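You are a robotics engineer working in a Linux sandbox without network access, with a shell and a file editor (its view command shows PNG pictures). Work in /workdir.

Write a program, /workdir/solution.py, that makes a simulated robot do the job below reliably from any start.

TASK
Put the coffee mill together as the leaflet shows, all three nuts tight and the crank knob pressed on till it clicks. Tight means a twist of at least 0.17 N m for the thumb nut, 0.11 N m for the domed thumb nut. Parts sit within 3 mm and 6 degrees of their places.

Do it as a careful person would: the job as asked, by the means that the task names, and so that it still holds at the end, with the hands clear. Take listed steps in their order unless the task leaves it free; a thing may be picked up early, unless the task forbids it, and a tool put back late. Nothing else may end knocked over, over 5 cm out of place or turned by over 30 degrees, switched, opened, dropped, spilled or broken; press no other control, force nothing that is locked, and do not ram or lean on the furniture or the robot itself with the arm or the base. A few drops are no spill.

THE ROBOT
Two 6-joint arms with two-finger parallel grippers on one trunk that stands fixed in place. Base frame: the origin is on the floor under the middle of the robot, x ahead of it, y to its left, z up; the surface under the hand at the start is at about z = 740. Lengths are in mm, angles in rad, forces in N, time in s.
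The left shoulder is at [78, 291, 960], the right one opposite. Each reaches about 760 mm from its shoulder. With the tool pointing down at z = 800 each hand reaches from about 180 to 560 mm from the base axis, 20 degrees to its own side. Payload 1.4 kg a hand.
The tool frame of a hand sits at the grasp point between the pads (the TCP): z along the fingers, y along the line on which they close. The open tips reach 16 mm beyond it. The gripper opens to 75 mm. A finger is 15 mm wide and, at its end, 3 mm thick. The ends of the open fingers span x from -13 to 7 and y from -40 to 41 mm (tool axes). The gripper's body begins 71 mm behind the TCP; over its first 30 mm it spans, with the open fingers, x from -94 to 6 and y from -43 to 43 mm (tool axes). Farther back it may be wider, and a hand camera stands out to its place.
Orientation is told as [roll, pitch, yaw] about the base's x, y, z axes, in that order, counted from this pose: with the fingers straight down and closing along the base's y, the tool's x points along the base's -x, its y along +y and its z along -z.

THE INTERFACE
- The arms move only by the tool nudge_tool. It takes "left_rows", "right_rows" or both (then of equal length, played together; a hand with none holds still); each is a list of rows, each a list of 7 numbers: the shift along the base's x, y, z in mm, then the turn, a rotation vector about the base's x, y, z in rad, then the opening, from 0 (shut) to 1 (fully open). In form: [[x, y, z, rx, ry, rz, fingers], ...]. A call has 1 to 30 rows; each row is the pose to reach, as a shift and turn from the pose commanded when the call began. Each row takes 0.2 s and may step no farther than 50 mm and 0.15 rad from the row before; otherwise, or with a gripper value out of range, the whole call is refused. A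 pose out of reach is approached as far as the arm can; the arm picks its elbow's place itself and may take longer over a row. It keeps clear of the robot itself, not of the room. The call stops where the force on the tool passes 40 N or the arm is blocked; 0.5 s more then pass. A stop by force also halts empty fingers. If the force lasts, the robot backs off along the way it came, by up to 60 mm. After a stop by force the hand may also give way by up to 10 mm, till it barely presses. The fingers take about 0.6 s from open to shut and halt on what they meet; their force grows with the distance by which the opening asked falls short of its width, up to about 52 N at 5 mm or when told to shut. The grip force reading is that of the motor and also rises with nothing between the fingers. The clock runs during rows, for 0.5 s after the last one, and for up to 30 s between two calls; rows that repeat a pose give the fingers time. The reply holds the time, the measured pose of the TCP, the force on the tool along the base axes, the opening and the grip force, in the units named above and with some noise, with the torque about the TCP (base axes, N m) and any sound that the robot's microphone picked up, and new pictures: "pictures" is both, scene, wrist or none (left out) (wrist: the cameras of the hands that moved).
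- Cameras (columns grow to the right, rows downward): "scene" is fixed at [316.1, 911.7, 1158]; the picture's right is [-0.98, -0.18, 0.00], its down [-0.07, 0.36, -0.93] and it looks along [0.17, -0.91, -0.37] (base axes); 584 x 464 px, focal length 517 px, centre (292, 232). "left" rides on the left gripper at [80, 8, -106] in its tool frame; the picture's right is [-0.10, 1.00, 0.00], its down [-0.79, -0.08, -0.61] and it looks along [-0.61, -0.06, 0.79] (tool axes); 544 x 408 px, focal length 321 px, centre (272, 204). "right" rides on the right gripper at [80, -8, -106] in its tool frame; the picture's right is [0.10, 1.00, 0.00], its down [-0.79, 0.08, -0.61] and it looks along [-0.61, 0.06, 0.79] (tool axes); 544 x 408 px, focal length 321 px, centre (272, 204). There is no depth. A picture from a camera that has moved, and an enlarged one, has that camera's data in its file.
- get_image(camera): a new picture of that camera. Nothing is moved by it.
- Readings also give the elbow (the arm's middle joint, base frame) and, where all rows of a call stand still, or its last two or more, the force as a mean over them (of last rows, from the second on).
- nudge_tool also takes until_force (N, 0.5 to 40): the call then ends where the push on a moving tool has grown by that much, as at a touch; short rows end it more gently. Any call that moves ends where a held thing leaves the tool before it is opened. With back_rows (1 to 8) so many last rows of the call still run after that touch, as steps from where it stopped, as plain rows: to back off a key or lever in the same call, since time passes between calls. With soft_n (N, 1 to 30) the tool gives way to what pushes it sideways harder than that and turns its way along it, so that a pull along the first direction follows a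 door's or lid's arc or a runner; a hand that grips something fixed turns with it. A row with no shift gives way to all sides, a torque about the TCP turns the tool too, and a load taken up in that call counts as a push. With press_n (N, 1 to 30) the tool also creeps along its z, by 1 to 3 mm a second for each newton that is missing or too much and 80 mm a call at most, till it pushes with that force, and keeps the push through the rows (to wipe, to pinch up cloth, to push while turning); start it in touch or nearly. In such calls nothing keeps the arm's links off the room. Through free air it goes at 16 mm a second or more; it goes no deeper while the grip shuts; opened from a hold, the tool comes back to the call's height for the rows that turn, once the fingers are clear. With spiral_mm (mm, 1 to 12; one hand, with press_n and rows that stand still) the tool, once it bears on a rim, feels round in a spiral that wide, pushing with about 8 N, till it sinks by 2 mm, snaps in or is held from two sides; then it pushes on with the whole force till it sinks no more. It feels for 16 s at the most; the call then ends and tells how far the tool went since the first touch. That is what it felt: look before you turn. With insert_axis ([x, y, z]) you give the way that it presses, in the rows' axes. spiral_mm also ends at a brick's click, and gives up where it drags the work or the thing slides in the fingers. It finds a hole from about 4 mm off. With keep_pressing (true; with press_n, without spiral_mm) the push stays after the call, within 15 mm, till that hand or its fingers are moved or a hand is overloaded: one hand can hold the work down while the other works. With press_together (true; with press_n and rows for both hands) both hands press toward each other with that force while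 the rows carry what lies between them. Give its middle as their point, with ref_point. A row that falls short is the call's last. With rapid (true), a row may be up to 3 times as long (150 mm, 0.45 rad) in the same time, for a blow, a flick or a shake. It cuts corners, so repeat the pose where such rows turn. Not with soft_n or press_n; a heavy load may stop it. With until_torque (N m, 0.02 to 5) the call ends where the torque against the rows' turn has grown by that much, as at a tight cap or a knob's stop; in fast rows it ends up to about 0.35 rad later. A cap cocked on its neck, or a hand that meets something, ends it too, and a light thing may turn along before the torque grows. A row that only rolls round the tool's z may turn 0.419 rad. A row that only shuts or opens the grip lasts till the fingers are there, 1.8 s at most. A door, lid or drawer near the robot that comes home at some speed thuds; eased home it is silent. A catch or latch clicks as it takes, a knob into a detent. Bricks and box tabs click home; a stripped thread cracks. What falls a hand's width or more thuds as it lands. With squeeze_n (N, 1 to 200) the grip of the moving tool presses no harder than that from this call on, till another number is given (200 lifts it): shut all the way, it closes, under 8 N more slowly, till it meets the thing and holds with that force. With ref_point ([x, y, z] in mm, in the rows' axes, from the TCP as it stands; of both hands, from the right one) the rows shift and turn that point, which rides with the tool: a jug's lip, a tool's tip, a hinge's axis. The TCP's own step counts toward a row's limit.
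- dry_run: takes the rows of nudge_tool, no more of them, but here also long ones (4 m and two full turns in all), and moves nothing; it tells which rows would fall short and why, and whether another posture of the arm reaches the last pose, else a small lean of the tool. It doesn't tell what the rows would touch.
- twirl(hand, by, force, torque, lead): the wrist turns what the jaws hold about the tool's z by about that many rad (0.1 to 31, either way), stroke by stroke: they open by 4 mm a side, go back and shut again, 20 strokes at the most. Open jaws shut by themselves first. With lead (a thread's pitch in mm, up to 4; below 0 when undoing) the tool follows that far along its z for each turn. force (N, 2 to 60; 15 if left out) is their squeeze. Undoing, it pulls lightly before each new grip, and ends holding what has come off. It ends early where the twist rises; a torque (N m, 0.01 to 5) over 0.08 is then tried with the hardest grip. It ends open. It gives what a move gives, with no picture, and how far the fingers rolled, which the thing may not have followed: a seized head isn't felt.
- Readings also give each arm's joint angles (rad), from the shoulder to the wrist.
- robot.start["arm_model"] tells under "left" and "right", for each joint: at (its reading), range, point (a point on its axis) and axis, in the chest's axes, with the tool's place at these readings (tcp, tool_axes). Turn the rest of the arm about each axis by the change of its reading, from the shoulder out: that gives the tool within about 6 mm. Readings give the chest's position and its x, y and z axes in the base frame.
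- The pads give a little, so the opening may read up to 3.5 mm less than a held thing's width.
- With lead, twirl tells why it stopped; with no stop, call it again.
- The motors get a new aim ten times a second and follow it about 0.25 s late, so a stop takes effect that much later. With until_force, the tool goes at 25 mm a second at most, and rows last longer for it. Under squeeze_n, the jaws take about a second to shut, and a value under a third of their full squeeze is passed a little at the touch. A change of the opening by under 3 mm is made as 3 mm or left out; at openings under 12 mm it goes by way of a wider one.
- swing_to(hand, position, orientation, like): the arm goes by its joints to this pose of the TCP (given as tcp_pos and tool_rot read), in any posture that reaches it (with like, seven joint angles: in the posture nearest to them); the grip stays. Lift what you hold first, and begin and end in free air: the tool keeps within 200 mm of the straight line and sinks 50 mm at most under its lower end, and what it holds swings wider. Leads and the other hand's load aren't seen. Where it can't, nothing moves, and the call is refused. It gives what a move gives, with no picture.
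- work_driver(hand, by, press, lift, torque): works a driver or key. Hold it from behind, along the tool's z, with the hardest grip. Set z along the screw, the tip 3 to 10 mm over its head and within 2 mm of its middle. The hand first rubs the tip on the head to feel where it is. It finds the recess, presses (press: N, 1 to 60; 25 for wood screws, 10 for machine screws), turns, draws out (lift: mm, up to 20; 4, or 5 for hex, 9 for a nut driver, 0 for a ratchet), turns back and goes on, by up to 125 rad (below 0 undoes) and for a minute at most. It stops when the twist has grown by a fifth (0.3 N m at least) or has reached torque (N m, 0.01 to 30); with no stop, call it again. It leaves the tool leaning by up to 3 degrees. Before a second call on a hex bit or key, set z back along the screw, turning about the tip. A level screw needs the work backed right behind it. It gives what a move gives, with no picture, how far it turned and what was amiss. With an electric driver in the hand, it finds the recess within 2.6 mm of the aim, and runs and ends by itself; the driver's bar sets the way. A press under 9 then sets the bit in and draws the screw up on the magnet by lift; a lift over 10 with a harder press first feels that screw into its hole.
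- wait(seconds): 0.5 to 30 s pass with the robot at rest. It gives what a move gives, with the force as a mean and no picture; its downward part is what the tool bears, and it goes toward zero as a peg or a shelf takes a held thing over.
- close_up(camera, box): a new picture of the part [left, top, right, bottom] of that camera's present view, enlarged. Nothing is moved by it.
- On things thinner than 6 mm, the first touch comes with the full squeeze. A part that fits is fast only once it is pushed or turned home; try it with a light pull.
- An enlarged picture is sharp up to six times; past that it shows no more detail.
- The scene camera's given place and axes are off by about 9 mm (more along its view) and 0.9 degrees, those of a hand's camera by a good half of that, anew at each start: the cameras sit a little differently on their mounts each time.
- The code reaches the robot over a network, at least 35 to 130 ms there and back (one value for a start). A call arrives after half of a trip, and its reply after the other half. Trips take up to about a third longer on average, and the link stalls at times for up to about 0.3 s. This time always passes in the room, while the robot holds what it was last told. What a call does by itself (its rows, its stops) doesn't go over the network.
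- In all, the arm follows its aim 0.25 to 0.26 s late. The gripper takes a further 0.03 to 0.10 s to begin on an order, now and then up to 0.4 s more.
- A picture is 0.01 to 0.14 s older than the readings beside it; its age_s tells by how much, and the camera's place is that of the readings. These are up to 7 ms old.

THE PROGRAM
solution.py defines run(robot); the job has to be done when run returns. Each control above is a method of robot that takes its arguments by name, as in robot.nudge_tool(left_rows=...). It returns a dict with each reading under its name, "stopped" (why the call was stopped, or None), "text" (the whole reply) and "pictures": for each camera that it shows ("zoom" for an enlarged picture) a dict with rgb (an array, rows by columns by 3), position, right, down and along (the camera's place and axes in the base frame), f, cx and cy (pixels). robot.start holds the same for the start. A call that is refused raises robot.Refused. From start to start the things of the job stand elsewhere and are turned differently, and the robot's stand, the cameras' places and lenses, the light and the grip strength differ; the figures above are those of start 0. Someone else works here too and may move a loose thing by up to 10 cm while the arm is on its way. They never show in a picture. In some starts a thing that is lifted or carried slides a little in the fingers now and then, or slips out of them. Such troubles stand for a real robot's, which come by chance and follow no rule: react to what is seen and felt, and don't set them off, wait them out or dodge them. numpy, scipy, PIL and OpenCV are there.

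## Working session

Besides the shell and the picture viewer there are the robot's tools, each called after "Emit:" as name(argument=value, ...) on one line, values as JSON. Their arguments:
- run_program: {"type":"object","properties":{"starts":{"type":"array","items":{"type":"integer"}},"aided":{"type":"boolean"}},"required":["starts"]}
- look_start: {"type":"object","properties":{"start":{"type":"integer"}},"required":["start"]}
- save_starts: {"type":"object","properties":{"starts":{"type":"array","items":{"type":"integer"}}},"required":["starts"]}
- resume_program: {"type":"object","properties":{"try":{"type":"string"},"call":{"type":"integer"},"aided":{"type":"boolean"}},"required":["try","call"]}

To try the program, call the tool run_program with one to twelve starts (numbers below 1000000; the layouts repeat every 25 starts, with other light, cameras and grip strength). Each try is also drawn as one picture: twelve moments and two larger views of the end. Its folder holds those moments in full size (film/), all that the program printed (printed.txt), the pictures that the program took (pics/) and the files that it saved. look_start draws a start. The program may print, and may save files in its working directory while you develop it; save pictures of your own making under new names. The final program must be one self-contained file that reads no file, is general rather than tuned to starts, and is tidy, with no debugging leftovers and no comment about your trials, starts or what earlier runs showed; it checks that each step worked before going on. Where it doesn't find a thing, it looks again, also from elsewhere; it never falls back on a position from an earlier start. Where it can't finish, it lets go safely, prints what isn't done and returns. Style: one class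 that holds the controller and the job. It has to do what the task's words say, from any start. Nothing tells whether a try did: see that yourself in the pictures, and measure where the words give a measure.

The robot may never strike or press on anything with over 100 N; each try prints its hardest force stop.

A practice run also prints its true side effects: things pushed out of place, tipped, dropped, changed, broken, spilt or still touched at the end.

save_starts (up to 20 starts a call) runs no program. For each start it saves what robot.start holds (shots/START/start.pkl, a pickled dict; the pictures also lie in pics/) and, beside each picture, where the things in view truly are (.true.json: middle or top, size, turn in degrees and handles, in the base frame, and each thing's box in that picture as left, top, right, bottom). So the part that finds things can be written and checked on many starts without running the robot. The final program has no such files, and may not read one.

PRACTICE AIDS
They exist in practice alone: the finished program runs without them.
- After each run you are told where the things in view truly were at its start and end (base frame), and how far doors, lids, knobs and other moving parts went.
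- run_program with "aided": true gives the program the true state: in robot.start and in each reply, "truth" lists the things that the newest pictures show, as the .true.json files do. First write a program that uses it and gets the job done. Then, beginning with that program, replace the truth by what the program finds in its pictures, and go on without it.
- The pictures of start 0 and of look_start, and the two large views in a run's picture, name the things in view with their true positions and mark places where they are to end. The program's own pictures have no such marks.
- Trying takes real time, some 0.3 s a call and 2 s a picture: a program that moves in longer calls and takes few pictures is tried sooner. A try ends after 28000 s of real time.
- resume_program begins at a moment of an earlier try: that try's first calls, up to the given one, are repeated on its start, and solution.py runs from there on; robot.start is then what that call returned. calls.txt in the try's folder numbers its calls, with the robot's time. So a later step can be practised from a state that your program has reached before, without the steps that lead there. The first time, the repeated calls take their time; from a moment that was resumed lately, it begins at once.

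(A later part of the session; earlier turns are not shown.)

```bash
cd /workdir; wc -l src/*.py; cat src/a_geom.py src/b_arm.py
```

```text
   258 src/a_geom.py
   154 src/b_arm.py
   225 src/c_vis.py
   174 src/c_wfind.py
   122 src/c_xgrip.py
   202 src/d_core.py
   125 src/dev.py
   112 src/e_plan.py
   265 src/f_find.py
   327 src/g_carry.py
   367 src/h_fit.py
    94 src/i_job.py
  2425 total
"""Put the coffee mill together.

The parts are found by fitting their outlines to the hand cameras' pictures, and the same
pictures calibrate the arms.  Lengths are in mm, angles in rad, poses are 4 x 4 matrices.
"""
import contextlib
import copy
import functools
import itertools
import math

import cv2
import numpy as np
from scipy.spatial import ConvexHull, cKDTree
from scipy.spatial.transform import Rotation

TABLE = 740.0
DEG = math.pi / 180


class Record:
    """Named values that belong together."""

    def __init__(self, **values):
        vars(self).update(values)


# ---------------------------------------------------------------- poses

def shift(x=0.0, y=0.0, z=0.0):
    pose = np.eye(4)
    pose[:3, 3] = x, y, z
    return pose


def turn(axis, angle):
    """A turn about the x, y or z axis (0, 1 or 2)."""
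    i, j = (axis + 1) % 3, (axis + 2) % 3
    pose = np.eye(4)
    pose[i, i] = pose[j, j] = math.cos(angle)
    pose[j, i] = math.sin(angle)
    pose[i, j] = -pose[j, i]
    return pose


def placed(position, rotation):
    pose = shift(*position)
    pose[:3, :3] = rotation
    return pose


def standing(x, y, z, yaw=0.0):
    return shift(x, y, z) @ turn(2, yaw)


def inverse(pose):
    return placed(-pose[:3, :3].T @ pose[:3, 3], pose[:3, :3].T)


def carry(pose, points):
    return np.asarray(points, float) @ pose[:3, :3].T + pose[:3, 3]


def displaced(pose, twist):
    """The pose after a shift and a turn about its own origin, both in the outer axes."""
    rotation = cv2.Rodrigues(np.array(twist[3:], float))[0]
    return placed(pose[:3, 3] + twist[:3], rotation @ pose[:3, :3])


def twist_between(start, end):
    rotation = Rotation.from_matrix(end[:3, :3] @ start[:3, :3].T).as_rotvec()
    return np.r_[end[:3, 3] - start[:3, 3], rotation]


def raised(pose, height):
    return shift(z=height) @ pose


def yaw_of(pose):
    return math.atan2(pose[1, 0] - pose[0, 1], pose[0, 0] + pose[1, 1])


def lean_of(pose):
    return math.acos(np.clip(pose[2, 2], -1, 1))


def upright(pose):
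    return standing(*pose[:3, 3], yaw_of(pose))


def wrapped(angle, period=2 * math.pi):
    return (angle + period / 2) % period - period / 2


def length(vector):
    return float(np.linalg.norm(vector))


def both_axes(rotation):
    """Turns twists, where the rotation turns vectors."""
    return np.kron(np.eye(2), rotation)


def pointing(yaw=0.0, pitch=0.0, roll=0.0):
    """A hand's orientation: fingers down at zero, swung away from the camera by pitch."""
    return turn(2, yaw) @ turn(1, -pitch) @ turn(0, roll) @ turn(1, math.pi)


def tool_pose(reply, side):
    rotation = Rotation.from_euler('xyz', reply[f'{side}_tool_rot']).as_matrix()
    return placed(reply[f'{side}_tcp_pos'], rotation) @ pointing()


def camera_pose(picture):
    axes = np.array([picture[name] for name in ('right', 'down', 'along')]).T
    return placed(picture['position'], Rotation.from_matrix(axes).as_matrix())


# ---------------------------------------------------------------- solids

def box(x0, x1, y0, y1, z0, z1):
    return Record(round=False, low=np.array([x0, y0, z0], float), high=np.array([x1, y1, z1], float))


def lathe(profile, frame=np.eye(4), rims=None):
    """A solid of revolution from (radius, z) pairs; rims names those that are sharp edges."""
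    r, z = np.array(profile, float).T
    return Record(round=True, r=r, z=z, frame=frame, rims=range(len(r)) if rims is None else rims)


def disc(radius, z0, z1, x=0.0, y=0.0):
    return lathe([(radius, z0), (radius, z1)], shift(x, y))


def inside(solid, points, margin):
    if not solid.round:
        return ((points > solid.low - margin) & (points < solid.high + margin)).all(-1)
    local = carry(inverse(solid.frame), points)
    z = local[..., 2]
    near = np.hypot(local[..., 0], local[..., 1]) < np.interp(z, solid.z, solid.r) + margin
    return near & (z > solid.z[0] - margin) & (z < solid.z[-1] + margin)


def filled(shape, points, margin=-0.15):
    result = np.zeros(points.shape[:-1], bool)
    for solid in shape.solids:
        result |= inside(solid, points, margin)
    for hole in shape.holes:
        result &= ~inside(hole, points, -margin)
    return result


def segment(a, b, step):
    """Points along a straight edge, and its direction at each."""
    size = length(b - a)
    count = round(size / step)
    share = (np.arange(count) + 0.5) / max(count, 1)
    return a + (b - a) * share[:, None], np.tile((b - a) / max(size, 1e-9), (count, 1))


def circle(radius, z, step):
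    angle = np.linspace(0, 2 * math.pi, max(12, int(2 * math.pi * radius / step)), endpoint=False)
    cos, sin = np.cos(angle), np.sin(angle)
    return np.c_[radius * cos, radius * sin, np.full(len(angle), z)], np.c_[-sin, cos, 0 * cos]


def solid_edges(solid, eye, step):
    """The sharp edges of a solid and, if an eye is given, its contours as seen from there."""
    if not solid.round:
        corners = [np.array(c) for c in itertools.product(*zip(solid.low, solid.high))]
        return [segment(a, b, step) for a, b in itertools.combinations(corners, 2) if (a != b).sum() == 1]
    r, z = solid.r, solid.z
    found = [circle(r[i], z[i], step) for i in solid.rims]
    if eye is not None:
        eye = carry(inverse(solid.frame), eye)
        for i in np.flatnonzero(np.diff(z) > 0.5):
            cos = (r[i] + (r[i + 1] - r[i]) / (z[i + 1] - z[i]) * (eye[2] - z[i])) / (length(eye[:2]) + 1e-6)
            for side in (-1, 1) if abs(cos) < 1 else ():
                angle = math.atan2(eye[1], eye[0]) + side * math.acos(cos)
                out = np.array([math.cos(angle), math.sin(angle)])
                found.append(segment(np.r_[out * r[i], z[i]], np.r_[out * r[i + 1], z[i + 1]], step))
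    return [(carry(solid.frame, p), d @ solid.frame[:3, :3].T) for p, d in found]


def shape_edges(shape, eye, step):
    found = [e for s in shape.solids for e in solid_edges(s, eye, step)]
    found += [e for s in shape.holes for e in solid_edges(s, None, step)]
    return np.concatenate([e[0] for e in found]), np.concatenate([e[1] for e in found])


def solid_skin(solid, step):
    """Points all over the surface of a solid."""
    def spread(a, b):
        return np.linspace(a, b, 2 + int(np.linalg.norm(np.subtract(b, a)) / step))
    if not solid.round:
        grid = np.stack(np.meshgrid(*map(spread, solid.low, solid.high)), -1).reshape(-1, 3)
        return grid[~inside(solid, grid, -0.01)]
    profile = np.c_[np.r_[0, solid.r, 0], np.r_[solid.z[0], solid.z, solid.z[-1]]]
    rings = [circle(r, z, step)[0] for a, b in zip(profile, profile[1:]) for r, z in spread(a, b)[1:]]
    return carry(solid.frame, np.concatenate(rings))


def make_shape(solids, holes=(), step=4.0):
    shape = Record(solids=list(solids), holes=list(holes))
    skin = np.concatenate([solid_skin(s, step) for s in shape.solids + shape.holes])
    shape.skin = skin[filled(shape, skin, 0.05)]
    shape.pieces = [points[ConvexHull(points).vertices] for points in (solid_skin(s, 6) for s in shape.solids)]
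    shape.low, shape.high = shape.skin.min(0), shape.skin.max(0)
    shape.middle = (shape.low + shape.high) / 2
    shape.reach = np.linalg.norm(shape.skin - shape.middle, axis=1).max() + 1
    corners = shape.skin[ConvexHull(shape.skin[:, :2]).vertices]
    shape.outline = np.concatenate([np.linspace(a, b, 1 + int(length(b - a) / 12), endpoint=False)
                                    for a, b in zip(corners, np.roll(corners, 1, 0))])
    return shape


# ---------------------------------------------------------------- the mill's parts

STUDS = [(52.5, 52.5), (-52.5, -52.5)]
FRONTWARD = shift(z=23) @ turn(0, math.pi / 2)
CRANK_ARM = 84.5
SHAPES = {
    'case': make_shape(
        [box(-73, 73, -73, 73, 0.2, 8.8), box(-65, 65, -65, 65, 8.8, 89), box(-25.5, 25.5, -65.3, -65, 58, 76)]
        + [disc(2.9, 89, 107.5, *stud) for stud in STUDS],
        [box(-30.4, 30.4, -65, 32, 8.8, 51), disc(22.5, 77, 89), disc(5.7, 58, 77)], step=5),
    'drawer': make_shape(
        [box(-29, 29, -33, 62, 0.3, 39.5), box(-35, 35, -40, -33, 0.3, 46.3),
         lathe([(3.7, 40), (3.7, 53.5)], FRONTWARD), lathe([(8.5, 53.5), (8.5, 61.7)], FRONTWARD)],
        [box(-25, 25, -33, 58.5, 4, 39.5)]),
    'ring': make_shape([disc(21.9, 0.3, 23.7)], [lathe([(14.4, 0.3), (14.4, 20.8), (17.5, 23.7)])]),
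    'spindle': make_shape(
        [disc(4.9, 0.3, 17), lathe([(13.7, 17), (7.5, 37.3)]), disc(4.9, 37.3, 102.5),
         box(-3.4, 3.4, -3.4, 3.4, 102.5, 113.2), disc(3, 113.2, 129.6)], step=3),
    'hopper': make_shape(
        [box(-63, 63, -63, 63, 0.2, 3.5), lathe([(26, 3.5), (38.3, 31), (38.4, 40.2)], rims=[0, 2])],
        [lathe([(21.7, 0.2), (35.2, 31), (35.3, 40.2)], rims=[0, 2])]
        + [disc(3.6, 0.2, 3.5, *stud) for stud in STUDS]),
    'nut': make_shape([disc(7.9, 0.3, 12.4), disc(11, 12.4, 23.7)], [disc(3.2, 0.3, 23.7)], step=3),
    'lid': make_shape([disc(30, 0.3, 5.6), disc(39.5, 5.6, 9.2), disc(10.9, 9.2, 22)], [disc(5.5, 0.3, 22)]),
    'bush': make_shape([disc(9, 0.5, 9.5)], [disc(5.55, 0.5, 9.5)], step=3),
    'wheel': make_shape([disc(18, 0.5, 7.5)], [disc(5.55, 0.5, 7.5)]),
    'crank': make_shape(
        [disc(10.8, 0.3, 10), box(8, 79, -5.5, 5.5, 0.3, 6), disc(8.9, 0.3, 6.3, CRANK_ARM),
         disc(3.9, 6.3, 20.8, CRANK_ARM)], [box(-3.8, 3.8, -3.8, 3.8, 0.3, 10)], step=3),
    'washer': make_shape([disc(10, 0.5, 2.5)], [disc(3.55, 0.5, 2.5)], step=3),
    'dome': make_shape(
        [disc(12, 0.3, 14.4), lathe([(9.4, 14.4), (8.2, 18.5), (5, 22), (0.1, 23)], rims=[0])], step=3),
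    'knob': make_shape(
        [lathe([(9.1, 0.3), (8.5, 7), (13.7, 14), (15.3, 20), (14.6, 26), (10.9, 31), (7.6, 33.2)],
               rims=[0, 6])], step=3),
    'block': make_shape([box(-25, 25, -76, 24, 0.3, 25), box(-3.5, 3.5, -67, -37, 25, 33)]),
    'rack': make_shape(
        [box(-127, 127, -44, 44, 0.3, 20)] + [disc(6, 20, 125 if x > 100 else 98, x, y)
                                              for x in range(-105, 106, 42) for y in (-22, 22)], step=7),
}


# ---------------------------------------------------------------- the arms

AXES = [2, 1, 1, 1, 0, 2]
LINKS = [shift(20, 0, 0), shift(0, 0, 264), shift(245, 0, 60), shift(0, 0, -74), np.eye(4),
         shift(-44, 0, -166.3) @ turn(1, math.pi)]
LOWEST = np.array([-2.5, -1.536, -1.536, -3.107, -1.536, -2.06])
HIGHEST = np.array([2.5, 2.059, 1.483, -0.035, 1.536, 2.06])
# How far a joint's aim must lead it, forward and backward, before friction lets it follow.
LEAD_UP = np.array([6, 13, 12.5, 9, 9.3, 6.6]) * 1e-3
LEAD_DOWN = np.array([6.3, 21, 14, 10, 6.6, 6]) * 1e-3
# The joints' stiffness, in N mm per rad.
STIFFNESS = np.array([80, 80, 80, 40, 10, 5]) * 1e3
# Backlash between a joint's reading and its link; gravity takes up most of it in the middle joints.
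PLAY = np.array([4, 0, 1, 1, 3, 2]) * 1e-3
# An arm's calibration: shift and tilt of its foot, zero of each joint, place of the camera.
CALIBRATION_MEAN = np.r_[0, 0, 0, 0, -0.015, np.zeros(12)]
CALIBRATION_SPREAD = np.r_[[6] * 3, [0.012] * 2, [0.03] * 6, [4.5] * 3, [0.005] * 3]
# A clearance beyond which more is of no use.
AMPLE = 24.0


def joint_frames(foot, angles):
    """The frame of each joint, and last that of the tool."""
    frames = [foot]
    for axis, angle, link in zip(AXES, angles, LINKS):
        frames.append(frames[-1] @ turn(axis, angle) @ link)
    return frames


def joint_angles(foot, tool):
    """The angles that put the tool at this pose, and how far they stay inside their range."""
    wrist = inverse(foot) @ tool @ inverse(LINKS[5])
    x, y, z = wrist[:3, 3]
    swing = math.atan2(y, x)
    r = turn(2, -swing) @ wrist
    pitch = math.atan2(r[0, 2], r[2, 2])
    out, up = math.hypot(x, y) - 20 + 74 * math.sin(pitch), z + 74 * math.cos(pitch)
    upper, fore, span = 264, math.hypot(245, 60), math.hypot(out, up)
    cos = (span ** 2 - upper ** 2 - fore ** 2) / (2 * upper * fore)
    bend = math.acos(max(-1, min(0.998, cos)))
    shoulder = math.atan2(out, up) - math.atan2(fore * math.sin(bend), upper + fore * math.cos(bend))
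    elbow = bend - math.atan2(245, 60)
    angles = np.array([swing, shoulder, elbow, pitch - shoulder - elbow,
                       -math.asin(max(-1, min(1, r[1, 2]))), math.atan2(r[1, 0], r[1, 1])])
    room = min((angles - LOWEST).min(), (HIGHEST - angles).min(), (upper + fore + 3 - span) / 100)
    return angles, room


def joint_effects(frames, point):
    """The twist of a point on the hand for a turn of each joint, as columns."""
    axes = np.array([f[:3, axis] for f, axis in zip(frames, AXES)])
    pivots = np.array([f[:3, 3] for f in frames[:6]])
    return np.r_[np.cross(axes, point - pivots).T, axes.T]


def rigid_effects(pivot, axes, point):
    """The twist of a point for shifts along, and turns about, axes through a pivot, as columns."""
    return np.block([[axes, np.cross(axes.T, point - pivot).T], [np.zeros((3, 3)), axes]])


def joint_leads(angles, way):
    """How far each aim must lead its joint; the shoulder's friction grows with the arm's reach."""
    reach = joint_frames(np.eye(4), angles)[4][:2, 3]
    return np.where(way > 0, LEAD_UP, -LEAD_DOWN) * np.r_[1, np.clip(length(reach) / 325, 0.75, 1.5), np.ones(4)]


def true_foot(arm):
    return displaced(arm.foot, np.r_[arm.calibration[:5], 0])


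def camera_mount(arm):
    return displaced(arm.mount, arm.calibration[11:])


def link_angles(arm, readings, push):
    return readings + arm.calibration[5:11] - PLAY * push


def body_distance(points):
    """The least distance from the points to what the robot keeps free round its platform and its arms' feet."""
    x, y, z = points[:, 0], np.abs(points[:, 1]), points[:, 2]
    platform = np.linalg.norm(np.maximum([x - 161, y - 430, z - 856], 0), axis=0)
    foot = np.linalg.norm(np.maximum([np.hypot(x - 60, y - 300) - 58, z - 973], 0), axis=0)
    return min(platform.min(), foot.min())


def behind_platform(points, eye):
    """Which of the points the edge of the robot's platform hides from the eye."""
    share = (838 - eye[2]) / np.minimum(points[..., 2] - eye[2], -1e-3)
    return (share > 0) & (share < 1) & (eye[0] + share * (points[..., 0] - eye[0]) < 172)


@functools.lru_cache(maxsize=None)
def hand_hulls(opening):
    """The hand as convex pieces in the tool frame: corner points and face planes of each."""
    def slab(x0, x1, y0, y1, z0, z1):
        return list(itertools.product((x0, x1), (y0, y1), (z0, z1)))
    # Sections of a finger: z, far edge, and thickness at the near and at the far edge.
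    sections = [(15.5, -4.5, 2.3, 2.3), (-12.7, -28, 7.5, 5), (-36, -50, 17, 8), (-49, -94, 23, 12),
                (-57, -94, 23, 23)]
    pieces = []
    for side in (-1, 1):
        for pair in zip(sections, sections[1:]):
            pieces.append([(x, side * (opening / 2 + w), z) for z, far, near_w, far_w in pair
                           for x, w in ((8, 0), (8, near_w), (far, 0), (far, far_w))])
    pieces += [slab(-96, 8, -44, 44, -90, -57), slab(-94, -10, -35, 35, -200, -90),
               slab(-10, 99, -24, 24, -126, -88)]
    return [Record(corners=np.array(p, float), planes=np.unique(ConvexHull(p).equations.round(5), axis=0))
            for p in pieces]


@functools.lru_cache(maxsize=None)
def hand_wires(opening, with_camera):
    """Points all over the hand."""
    return np.unique(np.concatenate([np.linspace(a, b, 5) for hull in hand_hulls(opening)[:None if with_camera else -1]
                                     for a, b in itertools.combinations(hull.corners, 2)]).round(), axis=0)


def within(points, corners, margin):
    """The points that lie in the box round the corners, widened by a margin."""
    for axis, low, high in zip((2, 1, 0), corners.min(0)[::-1] - margin, corners.max(0)[::-1] + margin):
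        points = points.compress((points[:, axis] > low) & (points[:, axis] < high), axis=0)
    return points


def crosses(start, end, cloud):
    """Whether the straight line between two points passes through the cloud."""
    near = within(cloud, np.array([start, end]), 4) - start
    return bool((np.linalg.norm(np.cross(near, end - start), axis=1) < 4 * length(end - start)).any())


def hull_distance(hulls, points):
    """The least distance, or a little less, from the pieces to any of the points; AMPLE at the most."""
    least = AMPLE
    for hull in hulls:
        near = within(points, hull.corners, least + 1)
        if len(near):
            least = min(least, max(0.0, (hull.planes[:, :3] @ near.T + hull.planes[:, 3:]).max(0).min()))
    return least


def behind_hulls(hulls, points, eye, margin):
    """Which of the points one of the pieces hides from the eye."""
    hidden = np.zeros(len(points), bool)
    for hull in hulls:
        at_point = points @ hull.planes[:, :3].T + hull.planes[:, 3] - margin
        rate = hull.planes[:, :3] @ eye + hull.planes[:, 3] - margin - at_point
        crossing = -at_point / np.where(np.abs(rate) < 1e-9, 1e-9, rate)
        enter = np.where(rate < 0, crossing, 0).max(1)
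        leave = np.where(rate >= 0, crossing, 1).min(1)
        hidden |= np.maximum(enter, 0) < np.minimum(leave, 1)
    return hidden
```

```bash
cd /workdir; cat src/d_core.py src/e_plan.py
```

```text
# ---------------------------------------------------------------- the controller and the job

class Setback(Exception):
    """A step did not work out."""


class MillBuilder:
    def __init__(self, robot):
        self.robot = robot
        self.arms = [self.make_arm(side, sign) for side, sign in (('left', 1), ('right', -1))]
        self.things = {}
        self.seen = []
        self.bench = None
        self.back = math.inf
        self.sites = {}
        self.disturbed = False
        self.setbacks = 0
        self.shyness = 0.0
        self.dice = np.random.default_rng(0)
        self.take_readings(robot.start)
        for arm in self.arms:
            arm.aim = arm.readings.copy()
            arm.asked = arm.opening

    def make_arm(self, side, sign):
        start = self.robot.start
        foot = np.add(start['arm_model'][side]['point'][0], start['chest position'])
        return Record(side=side, sign=sign, foot=shift(foot[0], foot[1], start['chest position'][2]),
                      mount=inverse(tool_pose(start, side)) @ camera_pose(start['pictures'][side]),
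                      calibration=CALIBRATION_MEAN.copy(), push=np.zeros(6), doubt=np.full(6, 0.002 ** 2), fingers=None,
                      weight=0.0, sag=np.zeros(6), held=None, grasp=None, grip=None, origin=None, retreat=None)

    # ------------------------------------------------------------ talking to the robot

    def call(self, control, **arguments):
        try:
            reply = getattr(self.robot, control)(**arguments)
        except self.robot.Refused as refusal:
            raise Setback(f'{control} was refused: {refusal}') from None
        self.take_readings(reply)
        return reply

    def take_readings(self, reply):
        for arm in self.arms:
            if f'{arm.side}_tcp_pos' in reply:
                arm.readings = joint_angles(arm.foot, tool_pose(reply, arm.side))[0]
                arm.opening = reply[f'{arm.side}_opening']
                arm.twist = reply[f'{arm.side}_wrist_torque'][2]

    def angles(self, arm):
        return link_angles(arm, arm.readings, arm.push)

    def hand(self, arm, angles=None):
        """The hand's true pose, as far as the calibration knows it."""
        return joint_frames(true_foot(arm), self.angles(arm) if angles is None else angles)[-1]

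    def solve(self, arm, pose):
        return joint_angles(true_foot(arm), pose)

    def other(self, arm):
        return self.arms[arm is self.arms[0]]

    # ------------------------------------------------------------ moving

    def drive(self, arm, path, opening=None, touching=False, rest=1, **options):
        """Lead the links through a list of joint angles, allowing for friction and backlash."""
        opening = arm.asked if opening is None else opening
        last, aim, aims = self.angles(arm), arm.aim, []
        origin, push, way = arm.readings.copy(), arm.push.copy(), np.zeros(6)
        expected, pace = arm.readings, 0.0
        for target in path:
            moving = np.abs(target - last) > 2e-4
            back = moving & (np.sign(target - last) == -way)
            origin[back], push[back] = expected[back], way[back]
            way = np.where(moving, np.sign(target - last), way)
            pace = max(0.6 * pace, np.abs(target - last).max())
            last = np.where(moving, target, last)
            expected = np.where(moving, target - arm.calibration[5:11] + way * PLAY, expected)
            goal = np.where(moving, expected + joint_leads(target, way), aim)
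            step = twist_between(joint_frames(arm.foot, aim)[-1], joint_frames(arm.foot, goal)[-1])
            count = 1 + int(max(length(step[:3]) / 46, length(step[3:]) / 0.14) / (3 if options.get('rapid') else 1))
            aims += [aim + (goal - aim) * (i + 1) / count for i in range(count)]
            aim = goal
        aims += aims[-1:] * rest
        for first in range(0, len(aims), 30):
            reply = self.send(arm, aims[first:first + 30], opening, **options)
        moved = arm.readings - origin
        arm.push = np.clip(push + moved / np.maximum(PLAY, 1e-4), -1, 1)
        arm.doubt = arm.doubt + 0.0005 ** 2 + (0.004 * min(1, np.abs(moved[1:5]).max())) ** 2
        if not touching:
            gain = (np.abs(moved) > 0.006) * arm.doubt / (arm.doubt + (0.003 + 0.1 * pace) ** 2)
            arm.aim, arm.doubt = arm.aim + gain * (arm.readings - expected), arm.doubt * (1 - gain)
        return reply

    def sag(self, arm, aim):
        """How far the weight that the hand bears bends each joint."""
        frames = joint_frames(arm.foot, aim)
        middle = carry(frames[-1] @ arm.grasp, arm.held.shape.middle) if arm.held else np.zeros(3)
        return arm.weight * joint_effects(frames, middle)[2] / STIFFNESS

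    def send(self, arm, aims, opening, **options):
        start = joint_frames(arm.foot, arm.aim + arm.sag)[-1]
        rows = [twist_between(start, joint_frames(arm.foot, aim + self.sag(arm, aim))[-1]).tolist()
                + [float(min(opening / 75, 1))] for aim in aims]
        reply = self.call('nudge_tool', **{f'{arm.side}_rows': rows}, **options)
        arm.aim, arm.sag, arm.asked = aims[-1], self.sag(arm, aims[-1]), opening
        if reply['stopped'] or 'out of reach' in reply['text'] or 'would meet' in reply['text']:
            arm.aim, arm.doubt = arm.readings - arm.sag, arm.doubt + 0.015 ** 2
            self.shyness += 9 * ("the robot's body" in reply['text'])
            raise Setback(reply['stopped'] or f'the {arm.side} arm fell short')
        return reply

    def bear(self, arm, weight):
        """Take up or give up a weight; the aim is less sure after that."""
        change, arm.weight = abs(weight - arm.weight), weight
        arm.doubt = arm.doubt + (0.002 + 0.001 * change) ** 2
        self.send(arm, [arm.aim] * (3 if change > 2 else 1), arm.asked)

    def line(self, arm, start, end, pace):
        """Joint angles along the straight way between two poses of the hand, or None if out of reach."""
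        twist = twist_between(start, end)
        count = 1 + int(max(length(twist[:3]) / pace, length(twist[3:]) / 0.1))
        solved = [self.solve(arm, displaced(start, twist * (i + 1) / count)) for i in range(count)]
        return [angles for angles, _ in solved] if min(room for _, room in solved) > -0.01 else None

    def go(self, arm, goal, pace, **options):
        """Move the hand straight to the goal, by `pace` mm a row."""
        path = self.line(arm, self.hand(arm), goal, pace)
        if path is None:
            raise Setback(f'the {arm.side} hand cannot reach its goal')
        return self.drive(arm, path, **options)

    def arrive(self, arm, goal):
        """Go slowly to a goal nearby, and make up for what the joints' friction leaves of the way."""
        aim = goal
        for _ in range(3):
            self.go(arm, aim, 4)
            miss = (goal - self.hand(arm))[:3, 3]
            if abs(miss[2]) < 2 and length(miss[:2]) < 3:
                return
            aim = shift(*0.6 * miss) @ aim

    def follow(self, arm, poses, **options):
        solved = [self.solve(arm, pose) for pose in poses]
        if min(room for _, room in solved) < -0.01:
            raise Setback(f'the {arm.side} hand cannot reach its goal')
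        return self.drive(arm, [angles for angles, _ in solved], **options)

    def grip(self, arm, opening, **options):
        return self.send(arm, [arm.aim], opening, **options)

    # ------------------------------------------------------------ what is known of the things

    def add(self, name, pose):
        kind = name.split()[-1]
        self.things[name] = Record(name=name, kind=kind, shape=SHAPES[kind], pose=pose, host=None, seat=None,
                                   lost=False, fitted=False, done=False, turned=0.0, decoys=[])
        return self.things[name]

    def put(self, thing, pose, host=None):
        """Note where a thing is, and on what; whatever rides on it goes along."""
        thing.pose, thing.host = pose, host
        thing.seat = inverse(host.pose) @ pose if host else None
        for rider in self.things.values():
            if rider.host is thing:
                self.put(rider, pose @ rider.seat, thing)

    def lose(self, thing):
        thing.lost = self.disturbed = True
        thing.fitted = False
        thing.decoys.append(thing.pose[:2, 3].copy())
        self.put(thing, thing.pose)

    def doubts(self, thing, pose):
        """How often a thing has been missed at this place."""
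        return sum(length(pose[:2, 3] - decoy) < 12 for decoy in thing.decoys)

    def parts(self):
        return [self.things[name] for name in FITTINGS]

    def family(self, thing):
        """The thing and all that rides on it."""
        return [thing] + [member for rider in self.things.values() if rider.host is thing
                          for member in self.family(rider)]

    def body(self, thing):
        return [(member.shape, inverse(thing.pose) @ member.pose) for member in self.family(thing)]

    def scenery(self, *left_out):
        """The (shape, pose) of everything but the families of the given things."""
        for arm in self.arms:
            if arm.held:
                self.put(arm.held, self.hand(arm) @ arm.grasp)
        names = {member.name for thing in left_out for member in self.family(thing)}
        return [(thing.shape, thing.pose) for thing in self.things.values() if thing.name not in names]

    def loose(self):
        """The things that stand on the table by themselves."""
        return [thing for thing in self.things.values()
                if thing.host is None and not any(arm.held is thing for arm in self.arms)]

    # ------------------------------------------------------------ keeping clear

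    def cloud(self, *left_out):
        """Points on all things but the given ones."""
        return np.concatenate([np.zeros((1, 3))] + [carry(pose, shape.skin) for shape, pose in self.scenery(*left_out)])

    def partner_cloud(self, arm):
        partner = self.other(arm)
        return carry(self.hand(partner), hand_wires(round(partner.opening), True))

    def leaflet_distance(self, points):
        """The leaflet leans back from just behind the farthest part."""
        return ((self.back - points[:, 0]) * math.cos(25 * DEG) + (points[:, 2] - TABLE) * math.sin(25 * DEG)).min()

    def clearance(self, arm, pose, opening, cloud):
        """How far the hand stays from the cloud, the table, the leaflet and the robot; -1 where it cannot go."""
        angles, room = self.solve(arm, pose)
        if room < 0.04:
            return -1.0
        hulls, wires = hand_hulls(round(opening)), hand_wires(round(opening), False)
        read = joint_frames(arm.foot, angles - arm.calibration[5:11])[-1]
        body = math.inf if read[0, 3] > 420 else min(body_distance(carry(read, wires)) - 9,
                                                     body_distance(carry(read, [(87, 9 * arm.sign, -124)])) - 25)
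        if body < self.shyness:
            return -1.0
        corners = np.concatenate([hull.corners for hull in hulls])
        outer = carry(pose, corners)
        bulk = outer[corners[:, 2] < -30]
        return min(hull_distance(hulls, carry(inverse(pose), within(cloud, outer, AMPLE))), bulk[:, 2].min() - TABLE,
                   self.leaflet_distance(bulk), body - self.shyness)

    def load_clearance(self, arm, pose, tree):
        """How far the held thing stays from the points of the tree and from the rest; -1 if it leans too far."""
        if arm.held is None:
            return AMPLE
        pose = pose @ arm.grasp
        if arm.held.kind == 'case' and lean_of(pose) > 12 * DEG:
            return -1.0
        skin = np.concatenate([carry(pose @ place, shape.skin[::3]) for shape, place in self.body(arm.held)])
        return min(tree.query(skin, distance_upper_bound=AMPLE)[0].min(), skin[:, 2].min() - TABLE,
                   body_distance(skin), self.leaflet_distance(skin), AMPLE)

    def routes(self, arm, start, goal):
        """Ways between two sets of joint angles, the lowest first: up, across and down."""
        def lifted(angles, height):
            pose = self.hand(arm, angles)
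            for rise in np.arange(height, 0, -10):
                path = self.line(arm, pose, raised(pose, rise), 15)
                if path and self.solve(arm, raised(pose, rise))[1] > 0.05:
                    return [angles] + path
            return [angles]

        def between(a, b):
            return list(np.linspace(a, b, 2 + int(np.abs(b - a).max() / 0.04)))[1:]

        heights = (0, 40, 80, 130, 190)
        ups, downs = {h: lifted(start, h) for h in heights}, {h: lifted(goal, h)[::-1] for h in heights}
        options = [(up + down + 900 * swing, up, down, swing) for up in heights for down in heights
                   for swing in (0, 0.12, 0.25, 0.4)]
        for _, up, down, swing in sorted(options):
            first, last = ups[up], downs[down]
            a, b = first[-1] - swing * np.eye(6)[1], last[0] - swing * np.eye(6)[1]
            yield first + between(first[-1], a) + between(a, b) + between(b, last[0]) + last[1:]
            straight = None if swing else self.line(arm, self.hand(arm, a), self.hand(arm, b), 15)
            if straight:
                yield first + straight + last[1:]

    def travel(self, arm, goal, opening=None, **options):
        """Move the hand, with what it holds, to the goal by a way that keeps clear of everything."""
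        opening = arm.asked if opening is None else opening
        width = arm.opening if arm.held else opening
        cloud = np.r_[self.cloud(*[arm.held] if arm.held else []), self.partner_cloud(arm)]
        tree = cKDTree(cloud)
        start, (end, _) = self.angles(arm), self.solve(arm, goal)
        known = {}

        def free(angles):
            key = angles.round(3).tobytes()
            if key not in known:
                pose = self.hand(arm, angles)
                known[key] = pose[:3, 3], min(self.clearance(arm, pose, width, cloud),
                                              self.load_clearance(arm, pose, tree))
            return known[key]

        def safe(angles, margin):
            position, room = free(angles)
            return room >= min(margin, *[max(min(gap, 0), gap - 2) + 0.2 * max(0.0, length(position - place) - 30)
                                         for place, gap in (free(start), free(end))])

        for margin in (22, 12, 6) if free(end)[1] >= 0 else ():
            for path in self.routes(arm, start, end):
                if all(safe(angles, margin) for angles in path[::4] + path):
                    return self.drive(arm, self.thinned(arm, path), opening, **options)
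        raise Setback(f'no clear way for the {arm.side} hand')

    def thinned(self, arm, path):
        """As few of the path's steps as keep the hand's pace moderate."""
        kept, last = [], self.hand(arm, path[0])
        for angles in path[1:-1]:
            pose = self.hand(arm, angles)
            step = twist_between(last, pose)
            if length(step[:3]) > 22 or length(step[3:]) > 0.075:
                kept.append(angles)
                last = pose
        last = kept[-1] if kept else path[0]
        return kept + [last + (path[-1] - last) * share for share in (0.55, 0.85, 1)]

    def park(self, arm):
        place = shift(240, 430 * arm.sign, 985) @ pointing(0.5 * arm.sign, 0.1)
        if length(self.hand(arm)[:3, 3] - place[:3, 3]) > 40:
            self.travel(arm, place)
```

```bash
cd /workdir; cat src/f_find.py
```

```text
    # ------------------------------------------------------------ looking

    def look(self, arm, picture=None):
        """A view from the hand's camera: of the given picture, or of a new one."""
        picture = picture or self.call('get_image', camera=arm.side)['pictures'][arm.side]
        arm.readings = joint_angles(arm.foot, camera_pose(picture) @ inverse(arm.mount))[0]
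        view = make_view(picture, self.hand(arm) @ camera_mount(arm), self.hand(arm), arm.opening)
        view.arm, view.readings, view.push, view.slop = arm, arm.readings.copy(), arm.push.copy(), np.zeros(6)
        return view

    def look_at(self, arm, thing, margin):
        """A view enlarged to what should show of a thing, with a margin (mm); None if little should show."""
        lens = make_view(self.robot.start['pictures'][arm.side], self.hand(arm) @ camera_mount(arm),
                         self.hand(arm), arm.opening)
        others = self.scenery(thing)
        edge = outline(lens, self.body(thing), thing.pose, others, spacing=2)
        if len(edge.pixels) < 10:
            return None
        low, high = edge.pixels.min(0) - margin * edge.scale, edge.pixels.max(0) + margin * edge.scale
        half = lens.size / 2 * np.clip(((high - low) / lens.size).max(), 0.2, 1)
        middle = np.clip((low + high) / 2, half, lens.size - half)
        window = [int(v) for v in (*(middle - half), *(middle + half))]
        return self.look(arm, self.call('close_up', camera=arm.side, box=window)['pictures']['zoom'])

    def match(self, view, thing, radius, spread, widths=(4, 3, 2, 0.8), starts=24):
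        """Fit a thing with its riders to the view, within `radius` mm of where it is thought to be."""
        others, body = self.scenery(thing), self.body(thing)
        return refine(view, body, seek(view, body, thing.pose, radius, others), spread, others, widths, thing.pose, starts)

    def sight(self, arm, thing, radius=10, spread=None):
        """The pose at which a close look shows a thing, or None."""
        view = self.look_at(arm, thing, radius + 2)
        if view is None:
            return None
        if arm.held and arm.held.kind == 'hopper':
            spread = HIDDEN_CASE
        fit = self.match(view, thing, radius, spread or DOUBTS.get(thing.kind, (6, 6, 1.5, 0.01, 0.01, 0.05)))
        return fit.pose if fit.support > 0.45 else None

    def sight_among(self, arm, thing, poses, spread):
        """The pose at which a look shows a part that can slide or swing through the given poses, or None."""
        view = self.look_at(arm, thing, max(length(carry(pose, thing.shape.middle) - carry(thing.pose, thing.shape.middle))
                                            for pose in poses) + 10)
        if view is None:
            return None
        others, body = self.scenery(thing), self.body(thing)
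        fits = [refine(view, body, pose, spread, others, (3,)) for pose in poses]
        fits.sort(key=lambda fit: -(fit.support - 0.3) * math.sqrt(fit.count))
        fits = [refine(view, body, fit.pose, spread, others, (3, 2, 0.8), starts=24) for fit in fits[:3]]
        fit = max(fits, key=lambda fit: (fit.support - 0.3) * math.sqrt(fit.count))
        return fit.pose if fit.support > 0.5 else None

    def locate(self, arm, thing, radius=10):
        """Correct a thing's place by a close look; it is lost if it is not there."""
        pose = self.sight(arm, thing, radius)
        if pose is None:
            self.lose(thing)
            raise Setback(f'the {thing.name} is not where it was')
        thing.lost = False
        self.put(thing, pose, thing.host)

    def check_turn(self, arm, thing):
        """See that the hopper's holes, or the crank's ends, lie as they are thought to."""
        view, others = self.look_at(arm, thing, 5), self.scenery(thing)
        poses = look_alikes(thing.kind, thing.pose)[:2]
        marks = [holes_seen([view], pose, others) / 4 if thing.kind == 'hopper'
                 else refine(view, self.body(thing), pose, DOUBTS['crank'], others).support for pose in poses]
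        if marks[1] > marks[0] + 0.05:
            self.put(thing, poses[1])
            raise Setback(f'the {thing.name} lies the other way round')

    def sight_held(self, arm):
        """See how the thing lies between the fingers, in which it may have slid or tipped."""
        thing = arm.held
        view = self.look_at(arm, thing, 9)
        if view is not None:
            spread = 4, 4, 2.5, 0.07, 0.07, 0.06 if LOOKS.get(thing.kind, (0, 1))[1] else 1e-3
            fits = [self.match(view, thing, 6, spread)]
            for axis, angle in itertools.product((0, 1), (-0.07, 0.07)) if fits[0].support < 0.8 else ():
                fits.append(refine(view, self.body(thing), view.tool @ turn(axis, angle) @ arm.grasp, spread,
                                   self.scenery(thing), (4, 2, 0.8), thing.pose, 24))
                fits[-1].support -= 0.015
            fit = max(fits, key=lambda fit: fit.support)
            if fit.support > 0.45:
                arm.grasp = inverse(view.tool) @ fit.pose
                return
        raise Setback(f'the {thing.name} does not show in the hand as it should')

    def review(self, arm):
        """Check that the things in the hand camera's view are still where they were."""
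        view = self.look(arm)
        for thing in self.loose():
            if not thing.lost and not self.doubts(thing, thing.pose):
                fit = self.match(view, thing, 6, (5, 5, 3, 0.02, 0.02, 0.05), (3, 2), 1)
                if fit.count >= 25 and fit.support < 0.35:
                    self.lose(thing)
        if self.disturbed:
            raise Setback('something has been moved')

    # ------------------------------------------------------------ taking stock

    def tour(self, arm, offset=0.0):
        """Views of the table from a round of places."""
        self.park(self.other(arm))
        views = []
        for bearing, radius, yaw, pitch, opening in VIEWPOINTS[arm.side]:
            place = standing(*arm.foot[:2, 3], 990, (bearing + offset) * DEG) @ shift(radius)
            try:
                self.travel(arm, place @ pointing(yaw * DEG, pitch * DEG), opening, rest=2)
            except Setback:
                continue
            views.append(self.look(arm))
        return views

    def survey(self):
        """Calibrate the arms and find all things."""
        views = [self.look(arm, self.robot.start['pictures'][arm.side]) for arm in self.arms]
        for arm in self.arms:
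            views += self.tour(arm)
        self.take_stock(views)
        self.widen_bench()
        self.disturbed = any(thing.lost for thing in self.loose())

    def widen_bench(self):
        """Note the stretch of table that things have been found on, and how far back it goes."""
        self.seen += [carry(thing.pose, thing.shape.outline)[:, :2] for thing in self.loose() if not thing.lost]
        hull = ConvexHull(np.concatenate(self.seen))
        self.bench, self.back = hull.equations, hull.max_bound[0] + 10

    def search(self):
        """Look over the table, from other places each time, till the lost things show again."""
        views, offset = [], self.dice.uniform(-15, 15)
        lost = [thing for thing in self.loose() if thing.lost]
        for arm in sorted(self.arms, key=lambda arm: -arm.sign * sum(thing.pose[1, 3] for thing in lost)):
            if any(thing.lost for thing in lost):
                views += self.tour(arm, offset)
                for thing in lost:
                    if thing.lost:
                        self.find(thing, views)
        self.widen_bench()
        self.disturbed = False

    def take_stock(self, views):
        for arm in self.arms:
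            arm.fingers = fit_mount([view for view in views if view.arm is arm and view.opening > 15], arm.mount)
            arm.calibration[11:] = arm.fingers.twist
        self.calibrate(views, [])
        self.calibrate(views, [sighting for kind in ('lid', 'hopper', 'ring', 'wheel', 'drawer')
                               for sighting in self.landmark(kind, views)])
        for names, radius in ((('lid', 'hopper', 'case', 'drawer', 'ring', 'wheel'), 15),
                              (('rack', 'block', 'knob', 'first nut', 'second nut', 'bush', 'crank', 'dome'), 5)):
            for name in names:
                thing = self.add(name, shift(z=-1e3))
                if name == 'block':
                    for rider, seat in ON_THE_BLOCK.items():
                        self.put(self.add(rider, thing.pose), thing.pose @ seat, thing)
                self.find(thing, views)
            fits = [(view, thing, self.match(view, thing, radius, (8, 8, 4, 0.02, 0.02, 0.05), (4, 2.5, 1.5), 1))
                    for view in views for thing in self.loose() if not thing.lost and thing.kind != 'rack']
            self.calibrate(views, [found for found in fits if found[2].support > 0.7 and found[2].count > 20])
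            for thing in self.loose():
                self.put(thing, thing.pose)

    def landmark(self, kind, views):
        """Sightings of one thing in single views, which need no calibration."""
        fits = []
        for view in views:
            score, pose = vote([view], kind, count=1)[0]
            fit = refine(view, alone(SHAPES[kind]), pose, (15, 15, 15, 0.05, 0.05, 0.08), widths=(5, 3, 2))
            if score > 0.45 and fit.support > 0.72:
                fits.append((view, fit))
        groups = [[(view, fit) for view, fit in fits if length((fit.pose - centre.pose)[:2, 3]) < 75]
                  for _, centre in fits]
        group = max(groups, key=lambda group: sum(fit.support for _, fit in group), default=[])
        mark = Record(kind='lid' if kind == 'hopper' else kind)
        for _, fit in group:
            mark.pose = standing(*fit.pose[:2, 3], TABLE, yaw_of(fit.pose))
        return [(view, mark, fit) for view, fit in group]

    def find(self, thing, views):
        """Put a thing where the views show it best; it counts as lost while that is in doubt."""
        others = self.scenery(thing, *[other for other in self.things.values() if other.lost])
        body, hopper = self.body(thing), self.things.get('hopper')
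        top = hopper if hopper and hopper.host is thing else thing
        height = (top.pose - thing.pose)[2, 3]
        company = [other.pose[:2, 3] for other in self.loose()
                   if other is not thing and other.kind in GRIPS and not other.lost]
        places = []
        for score, pose in vote(views, top.kind, others, z=TABLE + height):
            apart = min(length(pose[:2, 3] - place) for place in company) if len(company) > 4 else 0
            places.append((score - 0.1 * self.doubts(thing, pose) - np.clip(apart - 140, 0, 150) / 500,
                           raised(pose, -height)))
        rated = []
        for score, pose in places:
            for option in look_alikes(thing.kind, pose) if score > max(rival for rival, _ in places) - 0.15 else ():
                fits = [refine(view, body, option, (3, 3, 1.5, 0.01, 0.01, 0.04), others, (4,)) for view in views]
                support = sum(fit.support * fit.count for fit in fits) / (10 + sum(fit.count for fit in fits))
                if thing.kind == 'case':
                    support += 0.6 * (opening_seen(views, option, others) if len(body) == 1
                                      else math.cos(yaw_of(option) - yaw_of(thing.pose)) / 4)
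                if thing.kind == 'hopper':
                    support += 0.1 * holes_seen(views, option, others)
                rated.append((score + support, option))
        score, pose = max(rated, key=lambda option: option[0])
        rivals = [rival for rival, option in rated
                  if length(carry(option, thing.shape.middle) - carry(pose, thing.shape.middle)) > 30]
        self.put(thing, pose)
        thing.lost = score < LOOKS[thing.kind][2] or thing.kind in GRIPS and thing.kind != 'nut' and max(
            rivals, default=0) > score - 0.08
        return rated

    def calibrate(self, views, sightings):
        """Adjust the arms' calibrations and the things' places until the (view, thing, fit) sightings agree."""
        things = list(dict.fromkeys(thing for _, thing, _ in sightings))
        columns, size = {}, 0
        for group, count in ((self.arms, 17), (things, 3), (views, 6)):
            for item in group:
                columns[item], size = np.arange(size, size + count), size + count
        measured = []
        for view, thing, fit in sightings:
            axes = both_axes(view.camera[:3, :3])
            measured.append((view, thing, inverse(view.camera) @ fit.pose,
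                             loosened(axes.T @ fit.information @ axes, (0.25, 0.25, 0.8, 0.003, 0.003, 0.002))))

        def frames_of(view):
            return joint_frames(true_foot(view.arm), link_angles(view.arm, view.readings, view.push) + view.slop)

        def hold(index, stiffness, miss):
            normal[np.ix_(index, index)] += stiffness
            pull[index] -= stiffness @ miss

        for tolerance in (1e5, 3000, 300, 30, 12, 12):
            normal, pull = np.eye(size) * 1e-6, np.zeros(size)
            for arm in self.arms:
                hold(columns[arm], np.diag(CALIBRATION_SPREAD ** -2), arm.calibration - CALIBRATION_MEAN)
                hold(columns[arm][11:], arm.fingers.information, arm.calibration[11:] - arm.fingers.twist)
            for view in views:
                hold(columns[view], np.eye(6) / 0.0017 ** 2, view.slop)
            for view, thing, relative, information in measured:
                frames = frames_of(view)
                camera = frames[-1] @ camera_mount(view.arm)
                seen, axes = camera @ relative, both_axes(camera[:3, :3])
                is_round = not LOOKS[thing.kind][1]
                miss = twist_between(standing(*thing.pose[:3, 3], yaw_of(seen)) if is_round else thing.pose, seen)
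                joints = joint_effects(frames, seen[:3, 3])
                effects = np.c_[rigid_effects(frames[0][:3, 3], np.eye(3), seen[:3, 3])[:, :5], joints,
                                rigid_effects(camera[:3, 3], frames[-1][:3, :3], seen[:3, 3]),
                                -np.eye(6)[:, [0, 1, 5]] * (1, 1, not is_round), joints]
                weight = axes @ information @ axes.T
                weight /= 1 + miss @ weight @ miss / tolerance
                index = np.r_[columns[view.arm], columns[thing], columns[view]]
                normal[np.ix_(index, index)] += effects.T @ weight @ effects
                pull[index] -= effects.T @ weight @ miss
            step = np.linalg.solve(normal, pull)
            for arm in self.arms:
                arm.calibration = arm.calibration + step[columns[arm]]
            for view in views:
                view.slop = view.slop + step[columns[view]]
            for thing in things:
                x, y, yaw = step[columns[thing]]
                thing.pose = displaced(thing.pose, np.array([x, y, 0, 0, 0, yaw]))
        for view in views:
            view.tool = frames_of(view)[-1]
            view.camera = view.tool @ camera_mount(view.arm)
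```

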